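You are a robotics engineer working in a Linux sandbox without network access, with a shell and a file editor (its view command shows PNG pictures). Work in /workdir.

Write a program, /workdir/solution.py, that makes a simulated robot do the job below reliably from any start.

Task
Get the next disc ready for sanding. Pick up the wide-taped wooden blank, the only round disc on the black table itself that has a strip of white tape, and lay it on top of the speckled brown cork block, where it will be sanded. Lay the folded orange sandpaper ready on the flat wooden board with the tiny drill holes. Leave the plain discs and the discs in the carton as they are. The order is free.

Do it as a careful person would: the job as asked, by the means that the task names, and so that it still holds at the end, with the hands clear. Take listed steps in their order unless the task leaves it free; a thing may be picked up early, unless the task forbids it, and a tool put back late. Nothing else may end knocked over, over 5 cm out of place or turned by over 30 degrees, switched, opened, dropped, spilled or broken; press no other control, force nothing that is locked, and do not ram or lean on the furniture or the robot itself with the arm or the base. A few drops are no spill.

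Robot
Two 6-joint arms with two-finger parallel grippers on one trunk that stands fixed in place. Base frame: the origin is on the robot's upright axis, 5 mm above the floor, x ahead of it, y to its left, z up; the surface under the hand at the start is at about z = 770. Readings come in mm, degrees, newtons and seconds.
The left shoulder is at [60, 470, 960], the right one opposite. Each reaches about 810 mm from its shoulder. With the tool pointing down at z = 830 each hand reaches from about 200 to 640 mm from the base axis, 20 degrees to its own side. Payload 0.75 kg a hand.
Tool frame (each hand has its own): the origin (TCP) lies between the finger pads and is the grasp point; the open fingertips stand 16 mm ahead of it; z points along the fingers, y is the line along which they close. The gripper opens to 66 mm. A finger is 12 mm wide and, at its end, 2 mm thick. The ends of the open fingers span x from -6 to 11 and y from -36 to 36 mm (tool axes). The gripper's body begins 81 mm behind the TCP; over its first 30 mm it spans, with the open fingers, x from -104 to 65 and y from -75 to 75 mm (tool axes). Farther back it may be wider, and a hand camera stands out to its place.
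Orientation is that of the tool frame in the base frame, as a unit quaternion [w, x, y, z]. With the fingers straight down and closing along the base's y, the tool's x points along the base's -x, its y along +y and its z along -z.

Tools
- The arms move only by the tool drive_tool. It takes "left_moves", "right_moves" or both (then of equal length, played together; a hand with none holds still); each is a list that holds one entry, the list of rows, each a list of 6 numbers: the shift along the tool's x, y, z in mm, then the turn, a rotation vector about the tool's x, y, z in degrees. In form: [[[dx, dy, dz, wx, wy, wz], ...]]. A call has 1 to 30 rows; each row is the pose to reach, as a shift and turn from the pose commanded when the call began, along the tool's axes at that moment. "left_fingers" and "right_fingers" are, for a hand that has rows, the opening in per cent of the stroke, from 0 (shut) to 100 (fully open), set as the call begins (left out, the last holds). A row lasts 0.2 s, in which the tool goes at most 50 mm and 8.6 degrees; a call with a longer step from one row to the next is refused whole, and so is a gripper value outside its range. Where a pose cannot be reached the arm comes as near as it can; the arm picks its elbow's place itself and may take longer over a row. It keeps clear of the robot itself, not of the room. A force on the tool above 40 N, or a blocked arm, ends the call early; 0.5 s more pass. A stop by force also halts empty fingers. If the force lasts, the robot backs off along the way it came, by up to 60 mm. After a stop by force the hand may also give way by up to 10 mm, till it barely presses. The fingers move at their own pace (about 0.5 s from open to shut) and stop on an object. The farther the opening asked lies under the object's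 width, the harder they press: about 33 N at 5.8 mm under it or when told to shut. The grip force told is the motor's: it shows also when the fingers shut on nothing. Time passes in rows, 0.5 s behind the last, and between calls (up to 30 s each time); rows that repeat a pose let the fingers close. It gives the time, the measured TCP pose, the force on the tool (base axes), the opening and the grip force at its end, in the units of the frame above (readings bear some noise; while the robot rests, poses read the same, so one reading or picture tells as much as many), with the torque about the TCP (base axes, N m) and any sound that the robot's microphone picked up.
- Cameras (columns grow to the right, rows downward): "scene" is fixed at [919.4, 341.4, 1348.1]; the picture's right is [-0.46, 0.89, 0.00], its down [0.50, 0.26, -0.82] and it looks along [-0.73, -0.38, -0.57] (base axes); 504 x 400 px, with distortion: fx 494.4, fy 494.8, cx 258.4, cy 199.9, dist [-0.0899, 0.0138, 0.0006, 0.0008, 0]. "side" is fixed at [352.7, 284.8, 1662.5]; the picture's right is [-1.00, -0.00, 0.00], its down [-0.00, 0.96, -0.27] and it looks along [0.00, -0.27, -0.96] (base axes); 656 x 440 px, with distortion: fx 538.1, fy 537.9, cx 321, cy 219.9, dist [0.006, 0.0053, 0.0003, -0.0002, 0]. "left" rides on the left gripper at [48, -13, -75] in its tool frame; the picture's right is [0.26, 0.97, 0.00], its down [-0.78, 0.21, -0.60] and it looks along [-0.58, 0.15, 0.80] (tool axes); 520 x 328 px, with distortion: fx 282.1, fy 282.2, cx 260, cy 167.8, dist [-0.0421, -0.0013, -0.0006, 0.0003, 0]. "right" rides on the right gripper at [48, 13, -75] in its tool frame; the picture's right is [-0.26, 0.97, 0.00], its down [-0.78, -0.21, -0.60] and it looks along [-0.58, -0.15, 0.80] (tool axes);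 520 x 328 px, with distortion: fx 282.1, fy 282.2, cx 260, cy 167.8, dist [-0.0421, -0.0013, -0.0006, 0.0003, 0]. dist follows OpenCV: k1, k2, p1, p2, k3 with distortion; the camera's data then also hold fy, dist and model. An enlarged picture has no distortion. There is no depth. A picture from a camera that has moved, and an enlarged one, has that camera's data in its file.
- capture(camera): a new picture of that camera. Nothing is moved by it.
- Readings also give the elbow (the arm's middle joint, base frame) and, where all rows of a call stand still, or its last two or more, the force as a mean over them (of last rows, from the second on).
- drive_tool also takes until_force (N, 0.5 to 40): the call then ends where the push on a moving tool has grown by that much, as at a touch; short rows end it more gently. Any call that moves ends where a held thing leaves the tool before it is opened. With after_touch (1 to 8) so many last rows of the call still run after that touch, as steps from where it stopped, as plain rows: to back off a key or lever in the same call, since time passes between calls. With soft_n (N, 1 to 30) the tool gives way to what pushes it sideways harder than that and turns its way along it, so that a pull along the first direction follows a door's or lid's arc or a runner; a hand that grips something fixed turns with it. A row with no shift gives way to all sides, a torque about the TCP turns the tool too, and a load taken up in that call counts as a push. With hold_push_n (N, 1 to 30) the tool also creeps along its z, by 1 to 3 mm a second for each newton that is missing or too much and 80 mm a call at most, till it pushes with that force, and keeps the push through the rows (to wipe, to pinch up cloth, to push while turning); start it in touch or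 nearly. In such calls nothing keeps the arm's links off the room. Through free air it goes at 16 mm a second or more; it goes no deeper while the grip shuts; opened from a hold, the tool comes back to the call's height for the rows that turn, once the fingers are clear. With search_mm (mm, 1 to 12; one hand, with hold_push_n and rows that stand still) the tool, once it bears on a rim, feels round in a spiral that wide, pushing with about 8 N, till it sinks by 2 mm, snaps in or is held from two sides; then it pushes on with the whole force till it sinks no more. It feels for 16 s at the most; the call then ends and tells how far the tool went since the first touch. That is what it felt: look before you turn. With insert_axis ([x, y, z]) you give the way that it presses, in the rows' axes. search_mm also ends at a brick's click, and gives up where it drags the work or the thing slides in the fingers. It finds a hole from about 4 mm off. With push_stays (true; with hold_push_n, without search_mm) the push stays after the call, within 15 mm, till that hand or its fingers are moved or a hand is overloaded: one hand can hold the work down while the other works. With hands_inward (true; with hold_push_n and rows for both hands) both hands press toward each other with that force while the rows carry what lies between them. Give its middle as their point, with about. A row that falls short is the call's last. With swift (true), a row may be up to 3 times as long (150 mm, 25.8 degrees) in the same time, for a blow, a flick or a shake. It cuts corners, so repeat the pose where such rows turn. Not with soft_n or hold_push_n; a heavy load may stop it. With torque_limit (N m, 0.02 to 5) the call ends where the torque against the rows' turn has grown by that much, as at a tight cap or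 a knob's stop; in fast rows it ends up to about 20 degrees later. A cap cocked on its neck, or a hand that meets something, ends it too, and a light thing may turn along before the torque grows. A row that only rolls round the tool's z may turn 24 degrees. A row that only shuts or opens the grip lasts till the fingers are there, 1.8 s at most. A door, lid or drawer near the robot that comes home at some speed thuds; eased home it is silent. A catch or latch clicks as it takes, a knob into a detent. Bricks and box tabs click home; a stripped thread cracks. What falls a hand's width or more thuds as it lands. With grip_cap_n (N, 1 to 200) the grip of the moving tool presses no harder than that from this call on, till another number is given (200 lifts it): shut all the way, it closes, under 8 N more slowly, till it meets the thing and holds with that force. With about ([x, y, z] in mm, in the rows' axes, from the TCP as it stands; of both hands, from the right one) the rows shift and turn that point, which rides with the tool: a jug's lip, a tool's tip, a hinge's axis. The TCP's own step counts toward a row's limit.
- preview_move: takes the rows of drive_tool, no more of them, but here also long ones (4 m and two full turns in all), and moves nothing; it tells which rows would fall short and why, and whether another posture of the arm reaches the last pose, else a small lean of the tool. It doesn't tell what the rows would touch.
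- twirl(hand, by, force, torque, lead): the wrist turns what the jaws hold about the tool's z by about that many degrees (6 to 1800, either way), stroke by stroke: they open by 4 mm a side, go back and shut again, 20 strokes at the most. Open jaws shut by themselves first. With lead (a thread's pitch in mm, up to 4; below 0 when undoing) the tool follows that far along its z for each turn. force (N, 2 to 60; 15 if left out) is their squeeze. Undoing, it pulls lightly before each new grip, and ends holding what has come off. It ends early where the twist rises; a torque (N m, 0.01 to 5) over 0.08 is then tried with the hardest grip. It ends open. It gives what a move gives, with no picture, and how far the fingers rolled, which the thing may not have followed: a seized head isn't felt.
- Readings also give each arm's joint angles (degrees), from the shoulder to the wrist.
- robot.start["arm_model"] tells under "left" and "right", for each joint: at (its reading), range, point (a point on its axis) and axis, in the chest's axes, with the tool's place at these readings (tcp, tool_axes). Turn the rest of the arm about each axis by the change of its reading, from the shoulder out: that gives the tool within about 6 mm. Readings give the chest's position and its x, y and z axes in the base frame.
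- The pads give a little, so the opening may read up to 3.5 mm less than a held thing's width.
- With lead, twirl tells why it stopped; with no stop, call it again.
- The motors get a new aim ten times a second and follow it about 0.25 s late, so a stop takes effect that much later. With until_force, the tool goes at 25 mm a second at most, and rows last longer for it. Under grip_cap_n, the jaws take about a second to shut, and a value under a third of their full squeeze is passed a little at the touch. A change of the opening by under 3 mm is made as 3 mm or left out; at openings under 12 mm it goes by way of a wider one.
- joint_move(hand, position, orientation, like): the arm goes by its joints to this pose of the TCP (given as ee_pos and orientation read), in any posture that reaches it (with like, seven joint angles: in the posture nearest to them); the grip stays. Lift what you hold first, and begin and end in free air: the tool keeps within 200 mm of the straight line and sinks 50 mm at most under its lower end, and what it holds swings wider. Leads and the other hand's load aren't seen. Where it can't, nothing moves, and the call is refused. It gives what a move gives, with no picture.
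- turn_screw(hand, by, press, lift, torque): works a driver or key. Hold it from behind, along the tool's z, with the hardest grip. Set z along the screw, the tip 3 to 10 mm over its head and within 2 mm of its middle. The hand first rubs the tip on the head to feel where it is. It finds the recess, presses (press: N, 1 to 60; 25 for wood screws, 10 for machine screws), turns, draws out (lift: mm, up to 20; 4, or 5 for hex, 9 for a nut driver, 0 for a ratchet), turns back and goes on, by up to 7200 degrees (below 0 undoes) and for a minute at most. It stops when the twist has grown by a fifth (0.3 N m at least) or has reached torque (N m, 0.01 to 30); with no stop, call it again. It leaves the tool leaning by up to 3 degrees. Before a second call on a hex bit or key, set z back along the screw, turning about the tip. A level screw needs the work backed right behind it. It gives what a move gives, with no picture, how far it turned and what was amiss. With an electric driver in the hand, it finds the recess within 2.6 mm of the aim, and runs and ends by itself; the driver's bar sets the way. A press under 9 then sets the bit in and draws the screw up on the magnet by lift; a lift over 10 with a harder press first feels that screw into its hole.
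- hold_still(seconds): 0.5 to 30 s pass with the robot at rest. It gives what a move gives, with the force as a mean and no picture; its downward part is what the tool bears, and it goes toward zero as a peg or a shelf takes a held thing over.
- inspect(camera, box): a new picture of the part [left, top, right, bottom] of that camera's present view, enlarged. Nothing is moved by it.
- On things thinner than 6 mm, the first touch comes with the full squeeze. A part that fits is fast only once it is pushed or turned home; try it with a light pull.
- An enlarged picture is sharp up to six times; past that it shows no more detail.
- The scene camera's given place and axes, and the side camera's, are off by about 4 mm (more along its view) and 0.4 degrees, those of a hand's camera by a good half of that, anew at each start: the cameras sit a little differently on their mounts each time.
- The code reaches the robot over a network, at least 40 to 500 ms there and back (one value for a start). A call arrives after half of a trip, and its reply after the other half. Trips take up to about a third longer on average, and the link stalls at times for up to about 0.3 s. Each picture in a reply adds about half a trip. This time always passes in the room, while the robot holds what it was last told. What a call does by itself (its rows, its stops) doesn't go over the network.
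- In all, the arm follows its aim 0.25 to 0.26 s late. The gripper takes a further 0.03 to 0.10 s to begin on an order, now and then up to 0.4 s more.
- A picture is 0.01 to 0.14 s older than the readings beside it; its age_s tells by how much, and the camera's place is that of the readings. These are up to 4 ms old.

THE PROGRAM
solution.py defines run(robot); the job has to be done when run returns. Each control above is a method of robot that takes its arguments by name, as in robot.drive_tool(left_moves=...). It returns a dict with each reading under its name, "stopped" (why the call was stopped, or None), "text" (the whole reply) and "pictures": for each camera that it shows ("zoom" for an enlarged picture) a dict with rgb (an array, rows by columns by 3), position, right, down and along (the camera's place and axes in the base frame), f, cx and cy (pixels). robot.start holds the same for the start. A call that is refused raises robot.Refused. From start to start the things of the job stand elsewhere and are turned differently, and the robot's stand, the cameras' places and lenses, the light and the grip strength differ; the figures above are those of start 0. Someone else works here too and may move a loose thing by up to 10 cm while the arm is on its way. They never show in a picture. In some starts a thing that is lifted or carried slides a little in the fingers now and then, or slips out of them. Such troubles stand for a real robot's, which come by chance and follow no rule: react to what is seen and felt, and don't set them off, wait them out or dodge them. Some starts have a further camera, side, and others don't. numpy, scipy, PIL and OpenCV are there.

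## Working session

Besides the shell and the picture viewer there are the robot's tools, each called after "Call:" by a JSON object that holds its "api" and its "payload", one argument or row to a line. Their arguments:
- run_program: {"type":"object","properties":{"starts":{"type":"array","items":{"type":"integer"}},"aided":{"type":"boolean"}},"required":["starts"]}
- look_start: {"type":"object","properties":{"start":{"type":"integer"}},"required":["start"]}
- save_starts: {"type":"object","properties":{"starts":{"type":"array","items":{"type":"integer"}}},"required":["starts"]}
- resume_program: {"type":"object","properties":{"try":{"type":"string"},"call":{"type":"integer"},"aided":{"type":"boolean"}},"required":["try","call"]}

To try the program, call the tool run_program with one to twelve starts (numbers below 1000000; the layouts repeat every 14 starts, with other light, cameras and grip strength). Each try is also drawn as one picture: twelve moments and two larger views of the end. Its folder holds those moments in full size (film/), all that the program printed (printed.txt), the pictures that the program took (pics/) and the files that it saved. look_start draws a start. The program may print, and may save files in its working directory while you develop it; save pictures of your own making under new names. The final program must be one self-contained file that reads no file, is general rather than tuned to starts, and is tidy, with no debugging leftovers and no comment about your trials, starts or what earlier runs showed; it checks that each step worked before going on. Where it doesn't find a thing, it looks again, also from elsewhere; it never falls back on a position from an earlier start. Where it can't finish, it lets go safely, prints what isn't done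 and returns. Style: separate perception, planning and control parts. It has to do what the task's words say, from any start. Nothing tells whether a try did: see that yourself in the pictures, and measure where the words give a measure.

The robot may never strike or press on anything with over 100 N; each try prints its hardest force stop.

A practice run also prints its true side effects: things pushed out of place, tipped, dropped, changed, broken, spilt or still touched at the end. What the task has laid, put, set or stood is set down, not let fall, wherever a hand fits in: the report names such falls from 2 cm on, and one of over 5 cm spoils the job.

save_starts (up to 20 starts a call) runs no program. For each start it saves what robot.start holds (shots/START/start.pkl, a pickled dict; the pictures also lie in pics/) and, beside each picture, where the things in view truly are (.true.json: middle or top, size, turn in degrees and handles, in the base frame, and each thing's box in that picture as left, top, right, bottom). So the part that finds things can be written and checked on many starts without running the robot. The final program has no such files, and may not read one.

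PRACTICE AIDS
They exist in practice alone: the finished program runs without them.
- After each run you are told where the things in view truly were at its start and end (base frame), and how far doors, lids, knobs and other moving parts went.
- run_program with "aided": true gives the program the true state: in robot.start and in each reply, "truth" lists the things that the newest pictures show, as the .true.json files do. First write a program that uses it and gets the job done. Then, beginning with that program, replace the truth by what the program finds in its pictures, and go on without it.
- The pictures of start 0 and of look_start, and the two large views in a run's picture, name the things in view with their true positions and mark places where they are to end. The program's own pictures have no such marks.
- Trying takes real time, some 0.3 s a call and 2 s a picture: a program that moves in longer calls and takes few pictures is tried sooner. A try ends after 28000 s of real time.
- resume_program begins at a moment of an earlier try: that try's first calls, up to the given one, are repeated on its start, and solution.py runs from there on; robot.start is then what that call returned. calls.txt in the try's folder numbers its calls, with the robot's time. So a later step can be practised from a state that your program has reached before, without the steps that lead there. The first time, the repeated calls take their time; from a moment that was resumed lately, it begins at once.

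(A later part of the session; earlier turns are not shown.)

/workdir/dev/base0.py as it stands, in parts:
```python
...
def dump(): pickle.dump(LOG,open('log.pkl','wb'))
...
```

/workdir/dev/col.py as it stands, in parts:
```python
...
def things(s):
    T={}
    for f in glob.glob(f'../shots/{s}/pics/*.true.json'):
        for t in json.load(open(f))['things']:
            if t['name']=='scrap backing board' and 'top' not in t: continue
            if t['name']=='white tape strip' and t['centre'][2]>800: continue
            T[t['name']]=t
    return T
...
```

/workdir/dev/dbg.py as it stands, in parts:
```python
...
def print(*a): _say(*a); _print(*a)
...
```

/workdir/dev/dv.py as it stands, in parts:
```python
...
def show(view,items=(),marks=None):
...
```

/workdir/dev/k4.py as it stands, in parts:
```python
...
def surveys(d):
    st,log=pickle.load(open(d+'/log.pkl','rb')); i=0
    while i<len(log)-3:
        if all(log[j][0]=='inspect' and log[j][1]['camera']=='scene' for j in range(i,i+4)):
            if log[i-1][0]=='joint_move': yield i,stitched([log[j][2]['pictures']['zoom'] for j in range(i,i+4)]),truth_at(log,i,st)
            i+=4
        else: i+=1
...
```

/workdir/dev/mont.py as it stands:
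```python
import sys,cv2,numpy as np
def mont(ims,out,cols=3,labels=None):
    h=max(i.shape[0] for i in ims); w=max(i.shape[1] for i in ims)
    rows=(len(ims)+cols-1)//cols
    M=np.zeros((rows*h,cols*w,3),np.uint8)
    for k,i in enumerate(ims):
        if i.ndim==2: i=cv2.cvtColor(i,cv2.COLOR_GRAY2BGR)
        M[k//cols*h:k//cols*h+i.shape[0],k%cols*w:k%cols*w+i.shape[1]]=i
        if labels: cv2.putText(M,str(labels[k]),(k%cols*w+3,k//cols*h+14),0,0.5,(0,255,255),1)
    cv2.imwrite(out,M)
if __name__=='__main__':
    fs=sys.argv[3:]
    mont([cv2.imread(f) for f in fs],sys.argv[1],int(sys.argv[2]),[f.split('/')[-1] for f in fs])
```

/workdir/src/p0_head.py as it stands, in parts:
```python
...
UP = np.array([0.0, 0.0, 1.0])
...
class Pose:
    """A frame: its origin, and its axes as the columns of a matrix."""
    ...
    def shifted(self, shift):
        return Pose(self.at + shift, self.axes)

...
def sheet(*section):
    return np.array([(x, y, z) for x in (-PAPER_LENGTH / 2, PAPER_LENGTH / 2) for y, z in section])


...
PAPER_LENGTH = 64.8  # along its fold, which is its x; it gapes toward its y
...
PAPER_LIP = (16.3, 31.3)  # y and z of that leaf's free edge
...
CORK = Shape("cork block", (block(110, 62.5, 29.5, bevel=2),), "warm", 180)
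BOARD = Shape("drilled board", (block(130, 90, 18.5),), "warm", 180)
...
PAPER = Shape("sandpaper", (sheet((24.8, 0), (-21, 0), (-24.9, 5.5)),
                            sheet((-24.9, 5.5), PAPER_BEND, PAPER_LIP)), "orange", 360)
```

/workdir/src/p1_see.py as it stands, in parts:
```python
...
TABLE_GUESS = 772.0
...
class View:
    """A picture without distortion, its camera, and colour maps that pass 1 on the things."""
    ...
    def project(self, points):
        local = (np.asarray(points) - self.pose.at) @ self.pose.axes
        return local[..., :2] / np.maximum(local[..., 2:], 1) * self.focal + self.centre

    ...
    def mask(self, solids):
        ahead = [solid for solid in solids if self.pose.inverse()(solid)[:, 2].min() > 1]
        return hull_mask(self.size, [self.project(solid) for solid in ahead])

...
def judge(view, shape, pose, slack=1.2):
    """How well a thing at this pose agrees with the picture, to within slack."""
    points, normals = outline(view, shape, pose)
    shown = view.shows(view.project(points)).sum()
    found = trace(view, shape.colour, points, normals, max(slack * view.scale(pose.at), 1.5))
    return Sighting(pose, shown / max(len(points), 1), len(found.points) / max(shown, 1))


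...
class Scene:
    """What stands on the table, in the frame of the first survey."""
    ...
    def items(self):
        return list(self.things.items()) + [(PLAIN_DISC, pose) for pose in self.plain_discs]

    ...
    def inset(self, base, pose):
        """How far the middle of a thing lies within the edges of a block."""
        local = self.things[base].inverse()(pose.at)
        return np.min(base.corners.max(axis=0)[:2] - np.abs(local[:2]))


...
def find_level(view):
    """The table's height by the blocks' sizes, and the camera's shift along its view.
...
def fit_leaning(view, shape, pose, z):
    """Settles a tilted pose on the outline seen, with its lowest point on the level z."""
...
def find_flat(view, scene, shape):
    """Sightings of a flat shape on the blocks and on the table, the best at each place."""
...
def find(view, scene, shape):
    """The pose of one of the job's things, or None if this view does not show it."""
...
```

```bash
cd /workdir && cat src/p2_plan.py
```

```text
# ---------------------------------------------------------------------------------------------
# Planning
# ---------------------------------------------------------------------------------------------

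JOINTS = [0, 1, 3, 4, 5, 6]  # the places of the six joints among the seven readings
STROKE = 66.0
FINGERTIP_Z = 16.0
FINGERTIP_X = (-3.5, 8.5)
LIFT = 15.0  # of a carried thing above whatever it passes
RAISE = np.array([0, -22.0, 0, 0, 0, 0])  # takes a hovering hand above everything on the table
PLAN_AREA = np.array([[0.0, -620.0], [860.0, 620.0]])

# Rail, motor, the two camera housings and the wrist, as spans along the tool's axes.
HAND_BODY = (((-26, 28), (-75, 75), (-103, -78)), ((-60, 15), (-30, 30), (-137, -85)),
             ((-112, -60), (-26, 26), (-142, -98)), ((40, 68), (-28, 28), (-98, -70)),
             ((-30, 30), (-30, 30), (-230, -137)))


def finger_solids(opening):
    """The two fingers as convex pieces in the tool frame."""
    sections = ((FINGERTIP_Z, FINGERTIP_X, (0, 2)), (-38, (-22, 25), (5.5, 27)),
                (-50, (-26, 31), (7, 29)), (-62, (-18, 22), (7, 29)))
    rings = [[box(x, side * (opening / 2 + np.array(y)), [z]) for z, x, y in sections]
             for side in (-1, 1)]
    return [np.vstack(pair) for ring in rings for pair in zip(ring, ring[1:])]


def skin(solid, step):
    """Points about a step apart on the faces of a solid with eight corners."""
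    points = solid.reshape(2, 2, 2, 3)
    for axis in range(3):
        first, last = np.moveaxis(points, axis, 0)
        count = 2 + int(np.linalg.norm(last - first, axis=-1).max() / step)
        points = np.linspace(first, last, count, axis=axis)
    outer = np.ones(points.shape[:3], bool)
    outer[1:-1, 1:-1, 1:-1] = False
    return points[outer]


@lru_cache
def hand_points(opening):
    return np.vstack([skin(solid, 6) for solid in finger_solids(opening)]
                     + [skin(box(*spans), 14) for spans in HAND_BODY])


class Kinematics:
    """An arm with a waist, a shoulder, an elbow and a roll-pitch-roll wrist."""

    def __init__(self, start, side):
        model = start["arm_model"][side]
        points = np.vstack([np.array(model["point"], float)[JOINTS], model["tcp"]])
        axes = unit(np.array(model["axis"], float)[JOINTS])
        for i, angle in reversed(list(enumerate(np.array(model["at"])[JOINTS]))):
            points[i:] = ORIGIN.turned(-angle * axes[i], points[i])(points[i:])
        chest = Pose(np.array(start["chest position"]), np.array(start["chest axes"]).T)
        self.limits = np.array(model["range"], float)[JOINTS]
        self.sense = np.sign(axes[0, 2])
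        self.shoulder = chest(points[1])
        self.upper_arm = points[2] - points[1]
        self.forearm = np.linalg.norm(points[4] - points[2])
        self.hand = np.linalg.norm(points[6] - points[4])

    def _roll_pitch(self, roll, pitch):
        return turn(UP * self.sense * roll) @ turn((0, pitch, 0))

    def links(self, angles):
        """The elbow, the wrist and the tool's pose."""
        elbow = self.shoulder + self._roll_pitch(*angles[:2]) @ self.upper_arm
        forearm = self._roll_pitch(angles[0], angles[1] + angles[2])
        wrist = elbow + self.forearm * forearm[:, 2]
        axes = forearm @ self._roll_pitch(*angles[3:5]) @ self._roll_pitch(angles[5], 0)
        return elbow, wrist, Pose(wrist + self.hand * axes[:, 2], axes)

    def tool(self, angles):
        return self.links(angles)[2]

    def postures(self, pose):
        """The joint angles that reach a pose with some room to every limit."""
        reach = pose((0, 0, -self.hand)) - self.shoulder
        span, upper = np.linalg.norm(reach), np.linalg.norm(self.upper_arm)
        cosine = (span ** 2 - upper ** 2 - self.forearm ** 2) / (2 * upper * self.forearm)
        if abs(cosine) > 0.985:
            return []
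        bend = np.arccos(cosine)
        slant = (np.arccos(reach[2] / span)
                 - np.arctan2(self.forearm * np.sin(bend), upper + self.forearm * cosine))
        crank = np.arctan2(self.upper_arm[0], self.upper_arm[2])
        arm = [self.sense * bearing(reach), np.degrees(slant - crank), np.degrees(bend + crank)]
        wrist = self._roll_pitch(arm[0], arm[1] + arm[2]).T @ pose.axes
        pitch = np.degrees(np.arccos(np.clip(wrist[2, 2], -1, 1)))
        both = [np.r_[arm, self.sense * bearing(flip * wrist[:, 2]), flip * pitch,
                      self.sense * bearing(flip * wrist[2] * (-1, 1, 0))] for flip in (1, -1)]
        return [angles for angles in both if self.room(angles) > 2]

    def room(self, angles):
        return min(np.min(angles - self.limits[:, 0]), np.min(self.limits[:, 1] - angles))

    def nearest(self, pose, angles):
        return min(self.postures(pose), key=lambda a: np.abs(a - angles).max(), default=None)

    def line(self, angles, poses, step):
        """Joint angles along straight lines through the poses, or None where they break off."""
        path = [angles]
        for pose in poses:
            start = self.tool(path[-1])
            distance, angle = start.gap(pose)
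            count = 1 + int(max(distance / step, angle / 5))
            for i in range(count):
                ahead = self.nearest(start.toward(pose, (i + 1) / count), path[-1])
                if ahead is None or np.abs(ahead - path[-1]).max() > 30:
                    return None
                path.append(ahead)
        return path

    def strain(self, angles):
        """A cost for being near full stretch, the wrist's dead point or a joint's end."""
        return (shortfall(angles[2], 52, 12) + shortfall(abs(angles[4]), 28, 7)
                + shortfall(self.room(angles), 22, 6))

    def lead(self, angles, direction):
        """How far each joint's command has to lead it, against weight and friction."""
        _, wrist, tool = self.links(angles)
        outward = heading(self.sense * angles[0]) / 1000
        arm, hand = (wrist - self.shoulder) @ outward, (tool.at - wrist) @ outward
        back = np.array([-0.13, -0.5 - 4.06 * arm - 1.9 * hand, -0.8, -0.1, -0.18 - 1.5 * hand, -0.11])
        forth = np.array([0.13, -0.27, -0.18, 0.1, 0.26 - 1.5 * hand, 0.11])
        return (forth + back) / 2 + direction * (forth - back) / 2

    def solids(self, angles, opening):
        """Generous convex pieces around the whole arm, for masking it in pictures."""
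        elbow, wrist, tool = self.links(angles)
        pieces = [(tool(solid), 12) for solid in finger_solids(opening)]
        pieces += [(tool(box(*spans)), 18) for spans in HAND_BODY]
        pieces += [(np.array([a + (b - a) * i / 4, a + (b - a) * (i + 1) / 4]), 45)
                   for a, b in ((self.shoulder, elbow), (elbow, wrist)) for i in range(4)]
        return [padded(solid, margin) for solid, margin in pieces]


def shortfall(value, wanted, scale):
    return (max(wanted - value, 0) / scale) ** 2


def doubt(local):
    """How much less sure the places of points in the tool frame are than the fingertips'."""
    return 1 + np.maximum(FINGERTIP_Z - local[:, 2], 0) / 120


class Obstacles:
    """The scene as upright prisms, each with a map of the distance to its footprint."""
    STEP = 2.0

    def __init__(self, scene):
        size = ((PLAN_AREA[1] - PLAN_AREA[0]) / self.STEP).astype(int)
        prisms = [(hull_mask(size, [self._cells(solid)[:, ::-1]]), solid[:, 2].max())
                  for solid in scene.solids()]
        clutter = np.zeros(size, bool)
        clutter[tuple(self._cells(scene.clutter).astype(int).T)] = True
        unseen = ~hull_mask(size, [self._cells(box(*WORK_AREA.T) + (-15, 0))[:, ::-1]])
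        prisms += [(np.ones(size, bool), scene.table_z), (grown(clutter, 1), scene.table_z + 20),
                   (unseen, scene.table_z + 80)]
        self.tops = np.array([[top] for _, top in prisms])
        self.maps = np.array([self.STEP * cv2.distanceTransform(np.uint8(~foot), cv2.DIST_L2, 5)
                              .clip(0, 1000) for foot, _ in prisms])

    def _cells(self, points):
        return (points[:, :2] - PLAN_AREA[0]) / self.STEP

    def _aside(self, points):
        cells = np.clip(np.round(self._cells(points)), 0, np.array(self.maps.shape[1:]) - 1)
        return self.maps[:, cells[:, 0].astype(int), cells[:, 1].astype(int)]

    def distances(self, points):
        """From each prism to each point."""
        return np.hypot(self._aside(points), np.maximum(points[:, 2] - self.tops, 0))

    def free_radius(self, spots):
        return self._aside(spots)[self.tops.ravel() > self.tops.min()].min(axis=0)

    def passing_height(self, tool, local):
        """The tool's height that takes points of it over what is low and near, or in their way."""
        points = tool(local)
        near = self._aside(points) < np.where(self.tops < self.tops.min() + 60, 30, 4)
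        ground = np.where(near, self.tops, -np.inf).max(axis=0)
        return tool.at[2] + np.max(ground + LIFT * doubt(local) - points[:, 2])

    def clearance(self, kinematics, angles, opening, level):
        """The arm's least gap; the fingertips may come down to the level on which they work."""
        elbow, wrist, tool = kinematics.links(angles)
        local = hand_points(opening)
        gaps = self.distances(tool(local)) / doubt(local)
        gaps[(self.tops < level + 4) & (local[:, 2] > -30)] = np.inf
        return min(gaps.min(), (self.distances(np.linspace(elbow, wrist, 12)).min() - 40) / 2)


@dataclass(frozen=True, eq=False)
class Job:
    """A thing to be laid on a base, and how the hand deals with it."""
    shape: Shape
    base: Shape
    grips: tuple  # pairs of a cost and the tool's pose in the thing's frame
    opening: float  # of the fingers before the grasp
    release: float  # their opening to let go
    held_width: tuple
    press: float  # how far the fingertips are aimed into the surface for the grasp
    near: tuple  # stand-offs: back along the fingers, toward the camera's side, and up
    far: tuple
    inset: float  # how far within the base's edges the thing's middle has to end


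def disc_grips():
    """Pinches across the rim, with the fingertips on the surface and closing level."""
    for yaw, lean in product(range(0, 360, 15), (0, 12, -12, 22, -22, 32, -32)):
        axes = turn(UP * yaw) @ turn((0, 180 + lean, 0))
        tips = box(FINGERTIP_X, [0], [FINGERTIP_Z]) @ axes.T
        low = tips[np.argmin(tips[:, 2])]
        bite = tips.mean(axis=0) + (low - tips.mean(axis=0)) * abs(lean) / 45
        yield (lean / 18) ** 2, Pose(-np.r_[bite[:2], low[2]], axes)


def paper_grips():
    """Pinches on the faces of the raised leaf, with one finger in the gape."""
    for azimuth, dip, flip in product(range(-190, 20, 10), (35, 40, 46), (1, -1)):
        along = np.cos(np.radians(dip)) * heading(azimuth) - np.sin(np.radians(dip)) * UP
        across = flip * unit(LEAF_NORMAL - (LEAF_NORMAL @ along) * along)
        axes = np.column_stack([np.cross(across, along), across, along])
        endwise = heading(azimuth)[0]
        bite = np.r_[-20 * endwise * abs(endwise), PAPER_LIP] - 12 * LEAF_SLOPE
        skew = np.degrees(np.arcsin(abs(LEAF_NORMAL @ along)))
        yield (skew / 13) ** 2, Pose(bite - axes @ (np.mean(FINGERTIP_X), 0, FINGERTIP_Z - 3), axes)


JOBS = (Job(PAPER, BOARD, tuple(paper_grips()), opening=30, release=24, held_width=(0.3, 6), press=0,
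            near=(34, 0, 0), far=(75, 15, 25), inset=28),
        Job(DISC, CORK, tuple(disc_grips()), opening=STROKE, release=60, held_width=(42, 54), press=5,
            near=(0, 0, 24), far=(80, 10, 0), inset=20))


def load_of(shape, grip):
    """A held thing's corners in the tool frame; the jaws turn a pinched leaf into their plane."""
    held = grip.inverse()
    if shape is PAPER:
        normal = held.axes @ LEAF_NORMAL
        skew = np.degrees(np.cross(normal, (0, np.sign(normal[1]), 0)))
        held = held.turned(skew, UP * FINGERTIP_Z)
    return held(shape.corners)


def stood_off(pose, stand_off):
    back, aside, up = stand_off
    return pose.shifted(pose.axes @ (aside, 0, -back) + UP * up)


@dataclass
class Plan:
    job: Job
    side: str
    grip: Pose  # the tool in the thing's frame
    angles: np.ndarray  # at the far stand-off from the grasp
    goal: Pose  # where the thing is to lie
    cost: float


class Planner:
    """Chooses the arm, the grasp and the turn of the thing that keep best clear and in reach."""
    LIMIT = 14.0

    def __init__(self, job, scene, arms):
        self.job, self.scene, self.arms = job, scene, arms
        self.obstacles = Obstacles(scene.without(job.shape))

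    def _cost(self, side, path, level, wanted=12):
        """The cost of the worst posture on a path."""
        if path is None:
            return np.inf
        kinematics = self.arms[side]
        strain = max(map(kinematics.strain, path))
        if strain > self.LIMIT:
            return np.inf
        gap = min(self.obstacles.clearance(kinematics, angles, self.job.opening, level)
                  for angles in path)
        return strain + shortfall(gap, wanted, wanted / 3) if gap > wanted / 8 else np.inf

    def _way_out(self, side, angles):
        """The joint path from a grasp or a release to its far stand-off."""
        tool = self.arms[side].tool(angles)
        return self.arms[side].line(angles, [stood_off(tool, self.job.near),
                                             stood_off(tool, self.job.far)], 40)

    def _grasps(self, failed):
        found, start = [], self.scene.things[self.job.shape]
        level = start(self.job.shape.corners)[:, 2].min()
        for (side, kinematics), (cost, grip) in product(self.arms.items(), self.job.grips):
            cost += sum(2 * np.exp(-(grip.gap(plan.grip)[1] / 20) ** 2)
                        for plan in failed if plan.side == side)
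            for angles in kinematics.postures(start @ grip):
                path = self._way_out(side, angles)
                total = cost + self._cost(side, path, level)
                if total < self.LIMIT:
                    way_in = path[-1] + np.outer((0, 0.2, 0.5), RAISE)
                    total += self._cost(side, way_in, level, wanted=22) / 2
                if total < self.LIMIT:
                    found.append((total, side, grip, path))
        return sorted(found, key=lambda grasp: grasp[0])

    def on_base(self):
        top = self.scene.things[self.job.base].shifted(UP * self.job.base.height)
        return [top @ Pose.upright((0, 0, 0), yaw) for yaw in range(0, 360, 10)]

    def on_table(self):
        """Free places between the arms, from where either can take the thing on."""
        spots = grid(((300, -60), (440, 61)), 30.0, self.scene.table_z).reshape(-1, 3)
        room = self.obstacles.free_radius(spots)
        best = np.argsort(np.abs(spots[:, 1]) / 4 + spots[:, 0] / 8 - np.minimum(room, 80))[:3]
        return [Pose.upright(spots[i], yaw) for i in best if room[i] > 45 for yaw in range(0, 360, 20)]

    def carry(self, tool, grip, goal):
        """The tool's poses that lift a held thing and bring it, low, over its goal."""
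        local = np.vstack([load_of(self.job.shape, grip), hand_points(self.job.release)[::3]])
        count = 2 + int(np.max(np.divide(tool.gap(goal @ grip), (20, 10))))
        poses = [tool.toward(goal @ grip, share) for share in np.linspace(0, 1, count)]
        heights = [self.obstacles.passing_height(pose, local) for pose in poses]
        heights = ndimage.minimum_filter1d(ndimage.maximum_filter1d(heights, 5), 3)
        return [pose.shifted(UP * (z - pose.at[2])) for pose, z in zip(poses, heights)]

    def laying(self, side, angles, grip, goals):
        """The cost of the best goal for a thing held at these joint angles, and that goal."""
        kinematics = self.arms[side]
        tool = kinematics.tool(angles)
        best = (self.LIMIT, None)
        for goal in sorted(goals, key=lambda goal: tool.gap(goal @ grip)[1]):
            cost = (tool.gap(goal @ grip)[1] / 70) ** 2
            if cost + min(map(kinematics.strain, kinematics.postures(goal @ grip)),
                          default=np.inf) >= best[0]:
                continue
            poses = self.carry(tool, grip, goal) + [goal @ grip]
            path = kinematics.line(angles, poses, 30)
            if path is None:
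                continue
            cost += (np.ptp([pose.at[2] for pose in poses]) / 60) ** 2
            cost += self._cost(side, self._way_out(side, path[-1]), goal.at[2])
            if cost < best[0]:
                cost += self._cost(side, path[2:], goal.at[2]) / 2
            if cost < best[0]:
                best = (cost, goal)
        return best

    def plan(self, failed):
        """The best plan to the base, else to a place where the other arm can take over."""
        grasps = self._grasps(failed)
        best = None
        for goals, surcharge in ((self.on_base(), 0), (self.on_table(), 8)):
            for cost, side, grip, path in grasps:
                if best and cost + surcharge >= best.cost - 0.2:
                    break
                more, goal = self.laying(side, path[0], grip, goals)
                if goal and (not best or cost + more + surcharge < best.cost):
                    best = Plan(self.job, side, grip, path[-1], goal, cost + more + surcharge)
        return best


def is_done(job, scene):
    pose = scene.things.get(job.shape)
    return (pose is not None and scene.base_of(pose) is job.base
            and scene.inset(job.base, pose) > job.inset)
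```

```bash
cd /workdir && cat src/p3_ctrl.py
```

```text
# ---------------------------------------------------------------------------------------------
# Control
# ---------------------------------------------------------------------------------------------

SIDES = {"left": 1, "right": -1}
THINGS = (BOARD, CORK, PAPER, CARTON, DISC)
ATTEMPTS = 14
PARKING = (240, 470, 1070)  # of the left hand; mirrored for the right
LOOKOUTS = (((330, 250, 1060), 18), ((330, 90, 1000), 18), ((400, 170, 1020), 0))


class Setback(Exception):
    """A step did not work; the job is taken up again from a new look at the table."""


class Refusal(Setback):
    """The robot refused a move and has not moved."""


class Arm:
    """Moves one arm, making up for the lag of its joints and for the error of its readings."""

    def __init__(self, robot, side):
        self.robot, self.side, self.reading = robot, side, robot.start
        self.kinematics = Kinematics(robot.start, side)
        self.command = self.read_tool
        self.error = ORIGIN  # the shift and the turn from the tool's reading to its place in the scene
        self.trim = np.zeros((3, 6))  # further lead for joints that go back, rest or go forth
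        self.load = None  # corners of the held thing in the tool frame
        self.parked = False

    @property
    def read_tool(self):
        w, *xyz = self.reading[f"{self.side}_orientation"]
        return Pose(np.array(self.reading[f"{self.side}_ee_pos"], float),
                    Rotation.from_quat([*xyz, w]).as_matrix())

    @property
    def tool(self):
        read = self.read_tool
        return Pose(read.at + self.error.at, self.error.axes @ read.axes)

    @tool.setter
    def tool(self, seen):
        read = self.read_tool
        self.error = Pose(seen.at - read.at, seen.axes @ read.axes.T)

    @property
    def angles(self):
        rounded = np.array(self.reading[f"{self.side}_joint angles"], float)[JOINTS]
        exact = self.kinematics.nearest(self.read_tool, rounded)
        return exact if exact is not None and np.abs(exact - rounded).max() < 1 else rounded

    @property
    def width(self):
        return float(self.reading[f"{self.side}_grip_width"])

    def _call(self, control, **arguments):
        self.parked = False
        try:
            self.reading = control(**arguments)
        except self.robot.Refused as refusal:
            raise Refusal(f"a move was refused: {refusal}") from refusal
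        if self.reading["stopped"] or "out of reach" in self.reading["text"]:
            self.command = self.read_tool
            raise Setback(f"a move ended early: {self.reading['stopped'] or 'out of reach'}")

    def _drive(self, poses, **fingers):
        rows = [self.command]
        for pose in poses:
            last = rows[-1]
            count = 1 + int(np.max(np.divide(last.gap(pose), (45, 8))))
            rows += [last.toward(pose, (i + 1) / count) for i in range(count)]
        for first in range(1, len(rows), 30):
            batch = rows[first:first + 30]
            steps = [self.command.inverse() @ pose for pose in batch]
            moves = [[np.r_[step.at, turn_vector(step.axes)].round(3).tolist() for step in steps]]
            self._call(self.robot.drive_tool, **{f"{self.side}_moves": moves}, **fingers)
            self.command = batch[-1]

    def _aim(self, angles, direction):
        """The pose to command for the joints to come to rest at these angles."""
        return self.kinematics.tool(angles + self.kinematics.lead(angles, direction)
                                    + self.trim[direction + 1, range(6)])

    def swing(self, angles, splits=2):
        """Goes through free air by the joints, in shorter stages if the whole way is refused."""
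        aim = self._aim(angles, np.sign(angles - self.angles).astype(int))
        *xyz, w = Rotation.from_matrix(aim.axes).as_quat().tolist()
        try:
            self._call(self.robot.joint_move, hand=self.side, position=aim.at.tolist(),
                       orientation=[w, *xyz], like=np.insert(angles, 2, 0).tolist())
        except Refusal:
            if not splits:
                raise
            self.swing((self.angles + angles) / 2, splits - 1)
            self.swing(angles, splits - 1)
        else:
            self.command, self.error = aim, ORIGIN

    def follow(self, path, free=True):
        """Follows a joint path; its first row only takes up the slack of the joints."""
        steps = np.diff(path, axis=0)
        ways = (np.sign(steps) * (np.abs(steps) > 0.1 / len(steps))).astype(int)
        aims = [self._aim(angles, way) for angles, way in zip(path, [ways[0], *ways])]
        self._drive(aims + aims[-1:] * 2)
        if free:
            moved = np.abs(steps[-3:].sum(axis=0)) > 0.8
            miss = np.clip(path[-1] - self.angles, -0.6, 0.6)
            self.trim[ways[-1] + 1, range(6)] += 0.4 * miss * moved

    def move(self, poses, step, free=True):
        """Goes along straight lines through poses in the scene, by about a step in each row."""
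        readings = [Pose(pose.at - self.error.at, self.error.axes.T @ pose.axes) for pose in poses]
        path = self.kinematics.line(self.angles, readings, step)
        if path is None:
            raise Setback("a pose is out of reach")
        self.follow(path, free)

    def touch_down(self, pose, press):
        """Lowers the hand past a pose until the surface there is felt to hold it up."""
        for depth in press + np.arange(0, 10, 3):
            target = pose.shifted(-UP * depth)
            self.move([target], 5, free=False)
            if self.tool.at[2] - target.at[2] > press / 2:
                return
        raise Setback("nothing is felt under the fingers")

    def set_fingers(self, opening):
        self._drive([self.command] * 3, **{f"{self.side}_fingers": 100 * opening / STROKE})

    def rise(self):
        """Takes the hand up over everything on the table."""
        if self.read_tool.at[2] < TABLE_GUESS + CARTON.height + 70:
            self.follow(self.angles + np.outer(np.linspace(0, 1, 7), RAISE), free=False)

    def stand_at(self, at, lean=0.0):
        pose = Pose(np.array(at, float) * (1, SIDES[self.side], 1), turn((0, 180 + lean, 0)))
        self.swing(max(self.kinematics.postures(pose), key=lambda angles: angles[4]))

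    def park(self):
        if not self.parked:
            self.stand_at(PARKING)
            self.parked = True

    def screens(self):
        """Solids around the arm and its load, where they are in the scene."""
        tool = self.read_tool
        solids = self.kinematics.solids(self.angles, self.width)
        if self.load is not None:
            solids.append(padded(tool(self.load), 15))
        return [solid + self.tool.at - tool.at for solid in solids]


class Lookout:
    """Takes the pictures and keeps the scene up to date."""

    def __init__(self, robot, arms):
        self.robot, self.arms, self.scene = robot, arms, Scene()
        self.scene_shift = None  # of the scene camera from its given place
        self.disc_handled = False
        self.doubted = {}  # where things were thought to be when a picture seemed to deny it

    def _screens(self):
        return [solid for arm in self.arms.values() for solid in arm.screens()]

    def _enlarged(self, camera, area, split):
        """A picture of an area of the table, stitched from split by split enlargements."""
        whole = View(self.robot.start["pictures"][camera], self.scene.table_z)
        size = np.array(whole.size[::-1])
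        places = whole.project(box(*area.T, self.scene.table_z + np.array([0, 140]))).clip(0, size)
        span = size * np.clip(np.max(np.ptp(places, axis=0) / size), 0.3, 1)
        corner = np.clip((places.min(axis=0) + places.max(axis=0) - span) / 2, 0, size - span)
        tiles = []
        for cell in product(range(split), repeat=2):
            edges = corner + span * (np.array([[-0.03], [1.03]]) + cell) / split
            reply = self.robot.inspect(camera=camera,
                                       box=edges.clip(0, size).astype(int).ravel().tolist())
            tiles.append(reply["pictures"]["zoom"])
        return View(stitched(tiles), self.scene.table_z, self._screens())

    def _scene_view(self, area=WORK_AREA, split=2):
        view = self._enlarged("scene", area, split)
        if self.scene_shift is None:
            self.scene.table_z, self.scene_shift = find_level(view)
        view.pose = view.pose.shifted(self.scene_shift)
        if len(self.scene.seams[1]) == 0:
            self.scene.seams = find_seams(view, self.scene.table_z)
        return view

    def _hand_view(self, arm, held=None):
        picture = self.robot.capture(camera=arm.side)["pictures"][arm.side]
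        screens = finger_solids(arm.width) + ([padded(arm.load, 3)] if held is DISC else [])
        view = View(picture, self.scene.table_z, [arm.read_tool(solid) for solid in screens])
        view.pose = arm.tool @ arm.read_tool.inverse() @ view.pose
        if held is PAPER:
            return view.hiding(view.blind | grown(view.maps["orange"] > 1, 5))
        return view

    def _further_views(self, held):
        if "side" in self.robot.start["pictures"]:
            yield self._enlarged("side", WORK_AREA, 2)
        for arm in self.arms.values():
            if not arm.parked:
                yield self._hand_view(arm, held)
                return
        for (at, lean), side in product(LOOKOUTS, ("right", "left")):
            self.arms[side].stand_at(at, lean)
            view = self._hand_view(self.arms[side])
            self.arms[side].park()
            yield view

    def _take_in(self, view):
        for shape in THINGS:
            if shape not in self.scene.things and (pose := find(view, self.scene, shape)):
                self.scene.things[shape] = pose
        if DISC not in self.scene.things and self.disc_handled:
            if pose := find_upturned_disc(view, self.scene):
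                self.scene.things[DISC] = pose
        return all(shape in self.scene.things for shape in THINGS)

    def survey(self, held=None):
        """Finds everything anew, from further viewpoints too while something is missing."""
        scene, view = self.scene, self._scene_view()
        scene.things = {shape: pose for shape, pose in scene.things.items() if shape is held
                        or (held or shape is CARTON) and not has_left(view, scene, shape)}
        if not self._take_in(view):
            for other in self._further_views(held):
                if self._take_in(aligned(other, scene.without(held))):
                    break
        if held is None:
            if DISC in scene.things:
                scene.plain_discs = [pose for pose in find_plain_discs(view, scene)
                                     if pose.gap(scene.things[DISC])[0] > DISC_WIDTH / 2]
            scene.clutter = find_clutter(view, scene)
        return scene

    def orient(self, arm, anchor, held=None):
        """Finds by its camera where a hand is beside a thing; false if things are not as known."""
        scene, view = self.scene.without(held), self._hand_view(arm, held)
        motion = register(view, scene, anchor)
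        if motion is None:
            return False
        near = [shape for shape in scene.blocks()
                if scene.things[shape].gap(scene.things[anchor])[0] < 150]
        if self._any_left(view.moved(motion.inverse()), scene, near):
            return False
        arm.tool = motion.inverse() @ arm.tool
        return True

    def watch(self, anchor, held=None):
        """By the scene camera: whether anything near a thing has moved, and whether it has not."""
        scene = self.scene.without(held)
        view = self._scene_view(square(scene.things[anchor].at, 150), 1)
        return self._any_left(view, scene, scene.things), has_stayed(view, scene, anchor)

    def _any_left(self, view, scene, shapes):
        """A thing is doubted once at a place; if a survey finds it there again, that holds."""
        left = {shape: scene.things[shape] for shape in shapes if has_left(view, scene, shape)
                and self.doubted.get(shape, ORIGIN).gap(scene.things[shape])[0] > 3}
        self.doubted.update(left)
        return bool(left)


class Transfer:
    """Carries out one plan."""

    def __init__(self, plan, arm, lookout):
        self.plan, self.job, self.arm, self.lookout = plan, plan.job, arm, lookout
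        self.start = lookout.scene.things[plan.job.shape]

    def _planner(self):
        return Planner(self.job, self.lookout.scene, {self.arm.side: self.arm.kinematics})

    def _holds(self):
        least, most = self.job.held_width
        return self.arm.load is not None and least < self.arm.width < most

    def _check_hold(self):
        if not self._holds():
            raise Setback(f"the {self.job.shape.name} is not in the fingers")

    def _approach(self):
        arm, job, grasp = self.arm, self.job, self.start @ self.plan.grip
        arm.swing(self.plan.angles + RAISE)
        arm.follow(np.linspace(arm.angles, self.plan.angles, 9))
        if not self.lookout.orient(arm, job.shape) or self.lookout.watch(job.shape)[0]:
            raise Setback(f"things are not as surveyed at the {job.shape.name}")
        near = stood_off(grasp, job.near)
        for _ in range(3):
            arm.move([near], 12)
            if not self.lookout.orient(arm, job.shape):
                raise Setback(f"the {job.shape.name} is not before the fingers")
            distance, angle = arm.tool.gap(near)
            if distance < 5 and angle < 2:
                break

    def _grasp(self):
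        arm, job, grasp = self.arm, self.job, self.start @ self.plan.grip
        self.lookout.disc_handled |= job.shape is DISC
        if job.opening < STROKE:
            arm.set_fingers(job.opening)
        if job.press and not self.start.leans:
            arm.touch_down(grasp, job.press)
        else:
            self.plan.grip = stood_off(self.plan.grip, (-job.press, 0, 0))
            arm.move([self.start @ self.plan.grip], 6)
        arm.set_fingers(0)
        arm.load = load_of(job.shape, self.plan.grip)
        self._check_hold()

    def _carry(self, goal):
        lifted, *onward = self._planner().carry(self.arm.tool, self.plan.grip, goal)
        self.arm.move([lifted], 8)
        self._check_hold()
        self.arm.move(onward, 21)
        self._check_hold()

    def _deliver(self):
        """Brings the thing over its goal, following the base if that is moved, and gives the goal."""
        arm, job, lookout, goal = self.arm, self.job, self.lookout, self.plan.goal
        self._carry(goal)
        if lookout.scene.base_of(goal) is None:
            return goal
        for _ in range(3):
            known = lookout.scene.things[job.base]
            moved, stayed = lookout.watch(job.base, job.shape)
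            if not moved and (lookout.orient(arm, job.base, job.shape) or stayed):
                return goal
            self._carry(self.start)
            found = lookout.survey(held=job.shape).things.get(job.base)
            planner = self._planner()
            goal = found and planner.laying(arm.side, arm.angles, self.plan.grip, planner.on_base())[1]
            if goal is None:
                break
            self._carry(goal)
            if found is known:
                lookout.orient(arm, job.base, job.shape)
                return goal
        raise Setback(f"the {job.base.name} is not where the hand can find it")

    def _lay(self, goal):
        arm, job, tool = self.arm, self.job, goal @ self.plan.grip
        arm.move([tool.shifted(UP * 10)], 6)
        if job.press:
            arm.touch_down(tool, job.press / 2)
        else:
            arm.move([tool.shifted(-UP)], 4, free=False)
        arm.set_fingers(job.release)
        arm.load = None

    def _put_down(self):
        planner = self._planner()
        goals = planner.on_table() + [self.start] * int(
            planner.obstacles.free_radius(self.start.at[None])[0] > 20)
        goal = planner.laying(self.arm.side, self.arm.angles, self.plan.grip, goals)[1] or self.start
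        self._carry(goal)
        self._lay(goal)

    def _let_go(self):
        if self.arm.load is not None:
            self.arm.load = None
            self.arm.set_fingers(self.job.release)

    def _withdraw(self):
        tool = self.arm.tool
        self.arm.move([stood_off(tool, self.job.near)], 7, free=False)

    def run(self):
        """Gives whether every step worked; the hand ends open and high either way."""
        worked = attempt(self._approach, self._grasp, lambda: self._lay(self._deliver()))
        if self._holds():
            attempt(self._put_down)
        for step in (self._let_go, self._withdraw, self.arm.rise, lambda: self.arm.set_fingers(STROKE)):
            attempt(step)
        return worked


def attempt(*steps):
    try:
        for step in steps:
            step()
    except Setback as setback:
        print(f"Setback: {setback}.")
        return False
    return True


def run(robot):
    arms = {side: Arm(robot, side) for side in SIDES}
    kinematics = {side: arm.kinematics for side, arm in arms.items()}
    lookout = Lookout(robot, arms)
    failed = {job: [] for job in JOBS}
    idle_looks = 0
    for attempts_left in range(ATTEMPTS, -1, -1):
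        attempt(*(arm.park for arm in arms.values()))
        attempt(lookout.survey)
        scene = lookout.scene
        waiting = [job for job in JOBS if not is_done(job, scene)]
        if not waiting or not attempts_left or idle_looks > 1:
            break
        plans = (Planner(job, scene, kinematics).plan(failed[job])
                 for job in sorted(waiting, key=lambda job: len(failed[job]) // 3)
                 if job.shape in scene.things and job.base in scene.things)
        plan = next(filter(None, plans), None)
        if plan is None:
            idle_looks += 1
        elif not Transfer(plan, arms[plan.side], lookout).run():
            failed[plan.job].append(plan)
    for job in waiting:
        print(f"Not done: the {job.shape.name} is not seen to lie well on the {job.base.name}.")
    if not waiting:
        print("Done: the taped disc lies on the cork block and the sandpaper on the drilled board.")
```

```bash
cd /workdir/dev && cat > k5.py <<'E'
from k4 import *
cases=[]
for d in sorted(glob.glob('../runs/014*')):
    z=None; seen=set()
    for i,pic,T in surveys(d):
        v=View(pic,z or TABLE_GUESS)
        if z is None: z,sh=find_level(v)
        if 'folded sandpaper' not in T: continue
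        C=np.array(T['folded sandpaper']['corners'])
        key=tuple(np.round(C.mean(0)/4))
        if key in seen: continue
        seen.add(key)
        v.pose=v.pose.shifted(sh); sc=Scene(z)
        for s in (BOARD,CORK):
            if p:=find(v,sc,s): sc.things[s]=p
        off=sc.things[CORK].at+UP*15-T['sanding block']['centre']
        print(d,i,T['folded sandpaper'])
        cases.append((d,i,pic,sh,z,{s.name:(p.at,p.axes) for s,p in sc.things.items()},T,off))
pickle.dump(cases,open('lean.pkl','wb'))
E
python3 k5.py
```

```text
../runs/014_start16 2 {'name': 'folded sandpaper', 'centre': [526.0, -124.0, 786.0], 'corners': [[562.0, -139.0, 780.0], [552.0, -92.0, 776.0], [490.0, -105.0, 776.0], [500.0, -152.0, 780.0]], 'top_z': 807.0, 'own_corners': [[490.0, -105.0, 776.0], [491.0, -113.0, 807.0], [554.0, -100.0, 807.0], [552.0, -92.0, 776.0]], 'lies_open': 0.53}
../runs/014_start16 24 {'name': 'folded sandpaper', 'centre': [466.0, -117.0, 796.0], 'corners': [[498.0, -134.0, 785.0], [500.0, -94.0, 804.0], [429.0, -96.0, 798.0], [437.0, -144.0, 803.0]], 'top_z': 827.0, 'own_corners': [[429.0, -96.0, 798.0], [441.0, -102.0, 827.0], [500.0, -94.0, 804.0], [488.0, -88.0, 776.0]], 'lies_open': 0.54}
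../runs/014_start18 2 {'name': 'folded sandpaper', 'centre': [575.0, 17.0, 785.0], 'corners': [[612.0, 5.0, 779.0], [597.0, 52.0, 775.0], [536.0, 32.0, 775.0], [551.0, -14.0, 779.0]], 'top_z': 806.0, 'own_corners': [[536.0, 32.0, 775.0], [539.0, 24.0, 806.0], [600.0, 44.0, 806.0], [597.0, 52.0, 775.0]], 'lies_open': 0.53}
../runs/014_start18 24 {'name': 'folded sandpaper', 'centre': [459.0, 8.0, 796.0], 'corners': [[494.0, 3.0, 784.0], [485.0, 40.0, 806.0], [418.0, 17.0, 800.0], [439.0, -26.0, 801.0]], 'top_z': 828.0, 'own_corners': [[418.0, 17.0, 800.0], [431.0, 13.0, 828.0], [485.0, 40.0, 806.0], [471.0, 43.0, 776.0]], 'lies_open': 0.55}
../runs/014_start19 2 {'name': 'folded sandpaper', 'centre': [539.0, -42.0, 791.0], 'corners': [[575.0, -57.0, 785.0], [564.0, -10.0, 781.0], [502.0, -24.0, 781.0], [512.0, -71.0, 785.0]], 'top_z': 812.0, 'own_corners': [[502.0, -24.0, 781.0], [504.0, -32.0, 812.0], [566.0, -18.0, 812.0], [564.0, -10.0, 781.0]], 'lies_open': 0.53}
../runs/014_start19 24 {'name': 'folded sandpaper', 'centre': [396.0, -76.0, 801.0], 'corners': [[436.0, -64.0, 810.0], [367.0, -45.0, 802.0], [361.0, -93.0, 806.0], [423.0, -101.0, 790.0]], 'top_z': 831.0, 'own_corners': [[367.0, -45.0, 802.0], [376.0, -55.0, 831.0], [436.0, -64.0, 810.0], [427.0, -54.0, 781.0]], 'lies_open': 0.54}
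../runs/014_start21 2 {'name': 'folded sandpaper', 'centre': [587.0, -80.0, 792.0], 'corners': [[625.0, -92.0, 786.0], [610.0, -45.0, 782.0], [549.0, -65.0, 782.0], [564.0, -111.0, 786.0]], 'top_z': 813.0, 'own_corners': [[549.0, -65.0, 782.0], [551.0, -73.0, 813.0], [612.0, -53.0, 813.0], [610.0, -45.0, 782.0]], 'lies_open': 0.53}
../runs/014_start21 24 {'name': 'folded sandpaper', 'centre': [428.0, -155.0, 802.0], 'corners': [[465.0, -158.0, 791.0], [440.0, -117.0, 785.0], [387.0, -147.0, 806.0], [410.0, -190.0, 803.0]], 'top_z': 834.0, 'own_corners': [[387.0, -147.0, 806.0], [400.0, -153.0, 834.0], [453.0, -123.0, 815.0], [440.0, -117.0, 785.0]], 'lies_open': 0.54}
../runs/014_start24 2 {'name': 'folded sandpaper', 'centre': [571.0, 16.0, 791.0], 'corners': [[606.0, -2.0, 785.0], [600.0, 46.0, 781.0], [536.0, 38.0, 781.0], [542.0, -10.0, 785.0]], 'top_z': 812.0, 'own_corners': [[536.0, 38.0, 781.0], [537.0, 30.0, 812.0], [601.0, 37.0, 812.0], [600.0, 46.0, 781.0]], 'lies_open': 0.53}
../runs/014_start24 24 {'name': 'folded sandpaper', 'centre': [384.0, -17.0, 800.0], 'corners': [[425.0, -13.0, 807.0], [361.0, 20.0, 797.0], [346.0, -25.0, 807.0], [401.0, -49.0, 786.0]], 'top_z': 828.0, 'own_corners': [[361.0, 20.0, 797.0], [370.0, 12.0, 828.0], [425.0, -13.0, 807.0], [418.0, -4.0, 781.0]], 'lies_open': 0.54}
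```

```bash
cd /workdir/dev && cat >> dv.py <<'E'
def paper_truth(t,off=0):
    L=PAPER_LENGTH/2; M=np.array([(-L,24.8,0),(-L,*PAPER_LIP),(L,*PAPER_LIP),(L,24.8,0)]); C=np.array(t['own_corners'],float)+off
    best=None
    for Mi in (M,M[::-1],M[[1,0,3,2]],M[[2,3,0,1]]):
        R=Rotation.align_vectors(C-C.mean(0),Mi-Mi.mean(0))[0].as_matrix(); P=Pose(C.mean(0)-R@Mi.mean(0),R)
        e=np.linalg.norm(P((0,0,10))-off-t['centre'])-P.axes[2,2]*10
        if best is None or e<best[0]: best=(e,P)
    return best[1]
E
sed -i "s|p=sc.things\[PAPER\]; C=.*|p=sc.things[PAPER]; tp=paper_truth(T['folded sandpaper'],off); M=sheet((24.8,0),PAPER_LIP); e=np.linalg.norm(p(M)-tp(M),axis=1)|" k4.py
cat > k6.py <<'E'
from dv import *
ims=[]
for d,i,pic,sh,z,th,T,off in pickle.load(open('lean.pkl','rb')):
    if i<5: continue
    v=View(pic,z); v.pose=v.pose.shifted(sh); sc=Scene(z)
    for s in (BOARD,CORK): sc.things[s]=Pose(*th[s.name])
    t=time.time(); f=find_flat(v,sc,PAPER); tp=paper_truth(T['folded sandpaper'],off); p=f[0].pose
    M=sheet((24.8,0),PAPER_LIP)
    orange = np.clip(4 * (v.maps["orange"] - 1), -1, 1)
    cov=lambda p: orange[v.mask(map(p, PAPER.parts))].sum()
    g=fit_leaning(v,PAPER,tp,z)
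    print(d[8:],np.linalg.norm(p(M)-tp(M),axis=1),'n',p.axes[:,2]*57,'true',tp.axes[:,2]*57,'match %.2f true %.2f refit %.2f'%(f[0].match,judge(v,PAPER,tp).match,g.match),np.linalg.norm(g.pose(M)-tp(M),axis=1),'cov %d %d %d tot %d'%(cov(p),cov(tp),cov(g.pose),(orange>0).sum()),'inset %.0f'%sc.inset(BOARD,tp),'%.1fs'%(time.time()-t))
    c=v.project(tp.at).astype(int)
    for im in (pic['rgb'][...,::-1],show(v,[(PAPER,p)]),show(v,[(PAPER,tp)]),show(v,[(PAPER,g.pose)])):
        ims.append(cv2.resize(np.ascontiguousarray(im[max(c[1]-100,0):c[1]+60,c[0]-90:c[0]+90]),(300,266)))
cv2.imwrite('m.png',np.vstack([np.hstack(ims[k:k+4]) for k in range(0,len(ims),4)]))
E
python3 k6.py
```

```text
014_start16 [95.2 78.2 63.6 63.1] n [ 0.  0. 57.] true [19.9  4.  53.3] match 0.59 true 0.64 refit 0.98 [2.8 2.6 2.1 2.1] cov 2271 2648 2899 tot 5235 inset -19 0.8s
014_start18 [9.1 5.7 8.9 0.9] n [ 7.6 20.3 52.7] true [18.8  7.9 53.2] match 0.97 true 0.89 refit 0.95 [1.2 0.8 1.9 1.7] cov 3306 3336 3339 tot 3707 inset -16 0.6s
014_start19 [81.4 62.8 82.3 82. ] n [ 0.  0. 57.] true [18.5 -3.1 53.8] match 0.78 true 0.73 refit 0.98 [2.  3.  1.5 2.5] cov 3259 3215 3467 tot 9297 inset -24 0.9s
014_start21 [82.4 63.5 82.  79.9] n [ 0.  0. 57.] true [18.   3.4 54. ] match 0.59 true 0.90 refit 0.98 [1.9 2.6 2.3 2.8] cov 1594 1949 1905 tot 2440 inset -20 1.1s
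014_start24 [81.5 65.6 78.2 79.4] n [ 0. -0. 57.] true [18.3 -0.8 54. ] match 0.89 true 0.56 refit 0.90 [6.7 8.3 5.8 7.3] cov 2750 2799 2829 tot 3550 inset -26 0.4s
```

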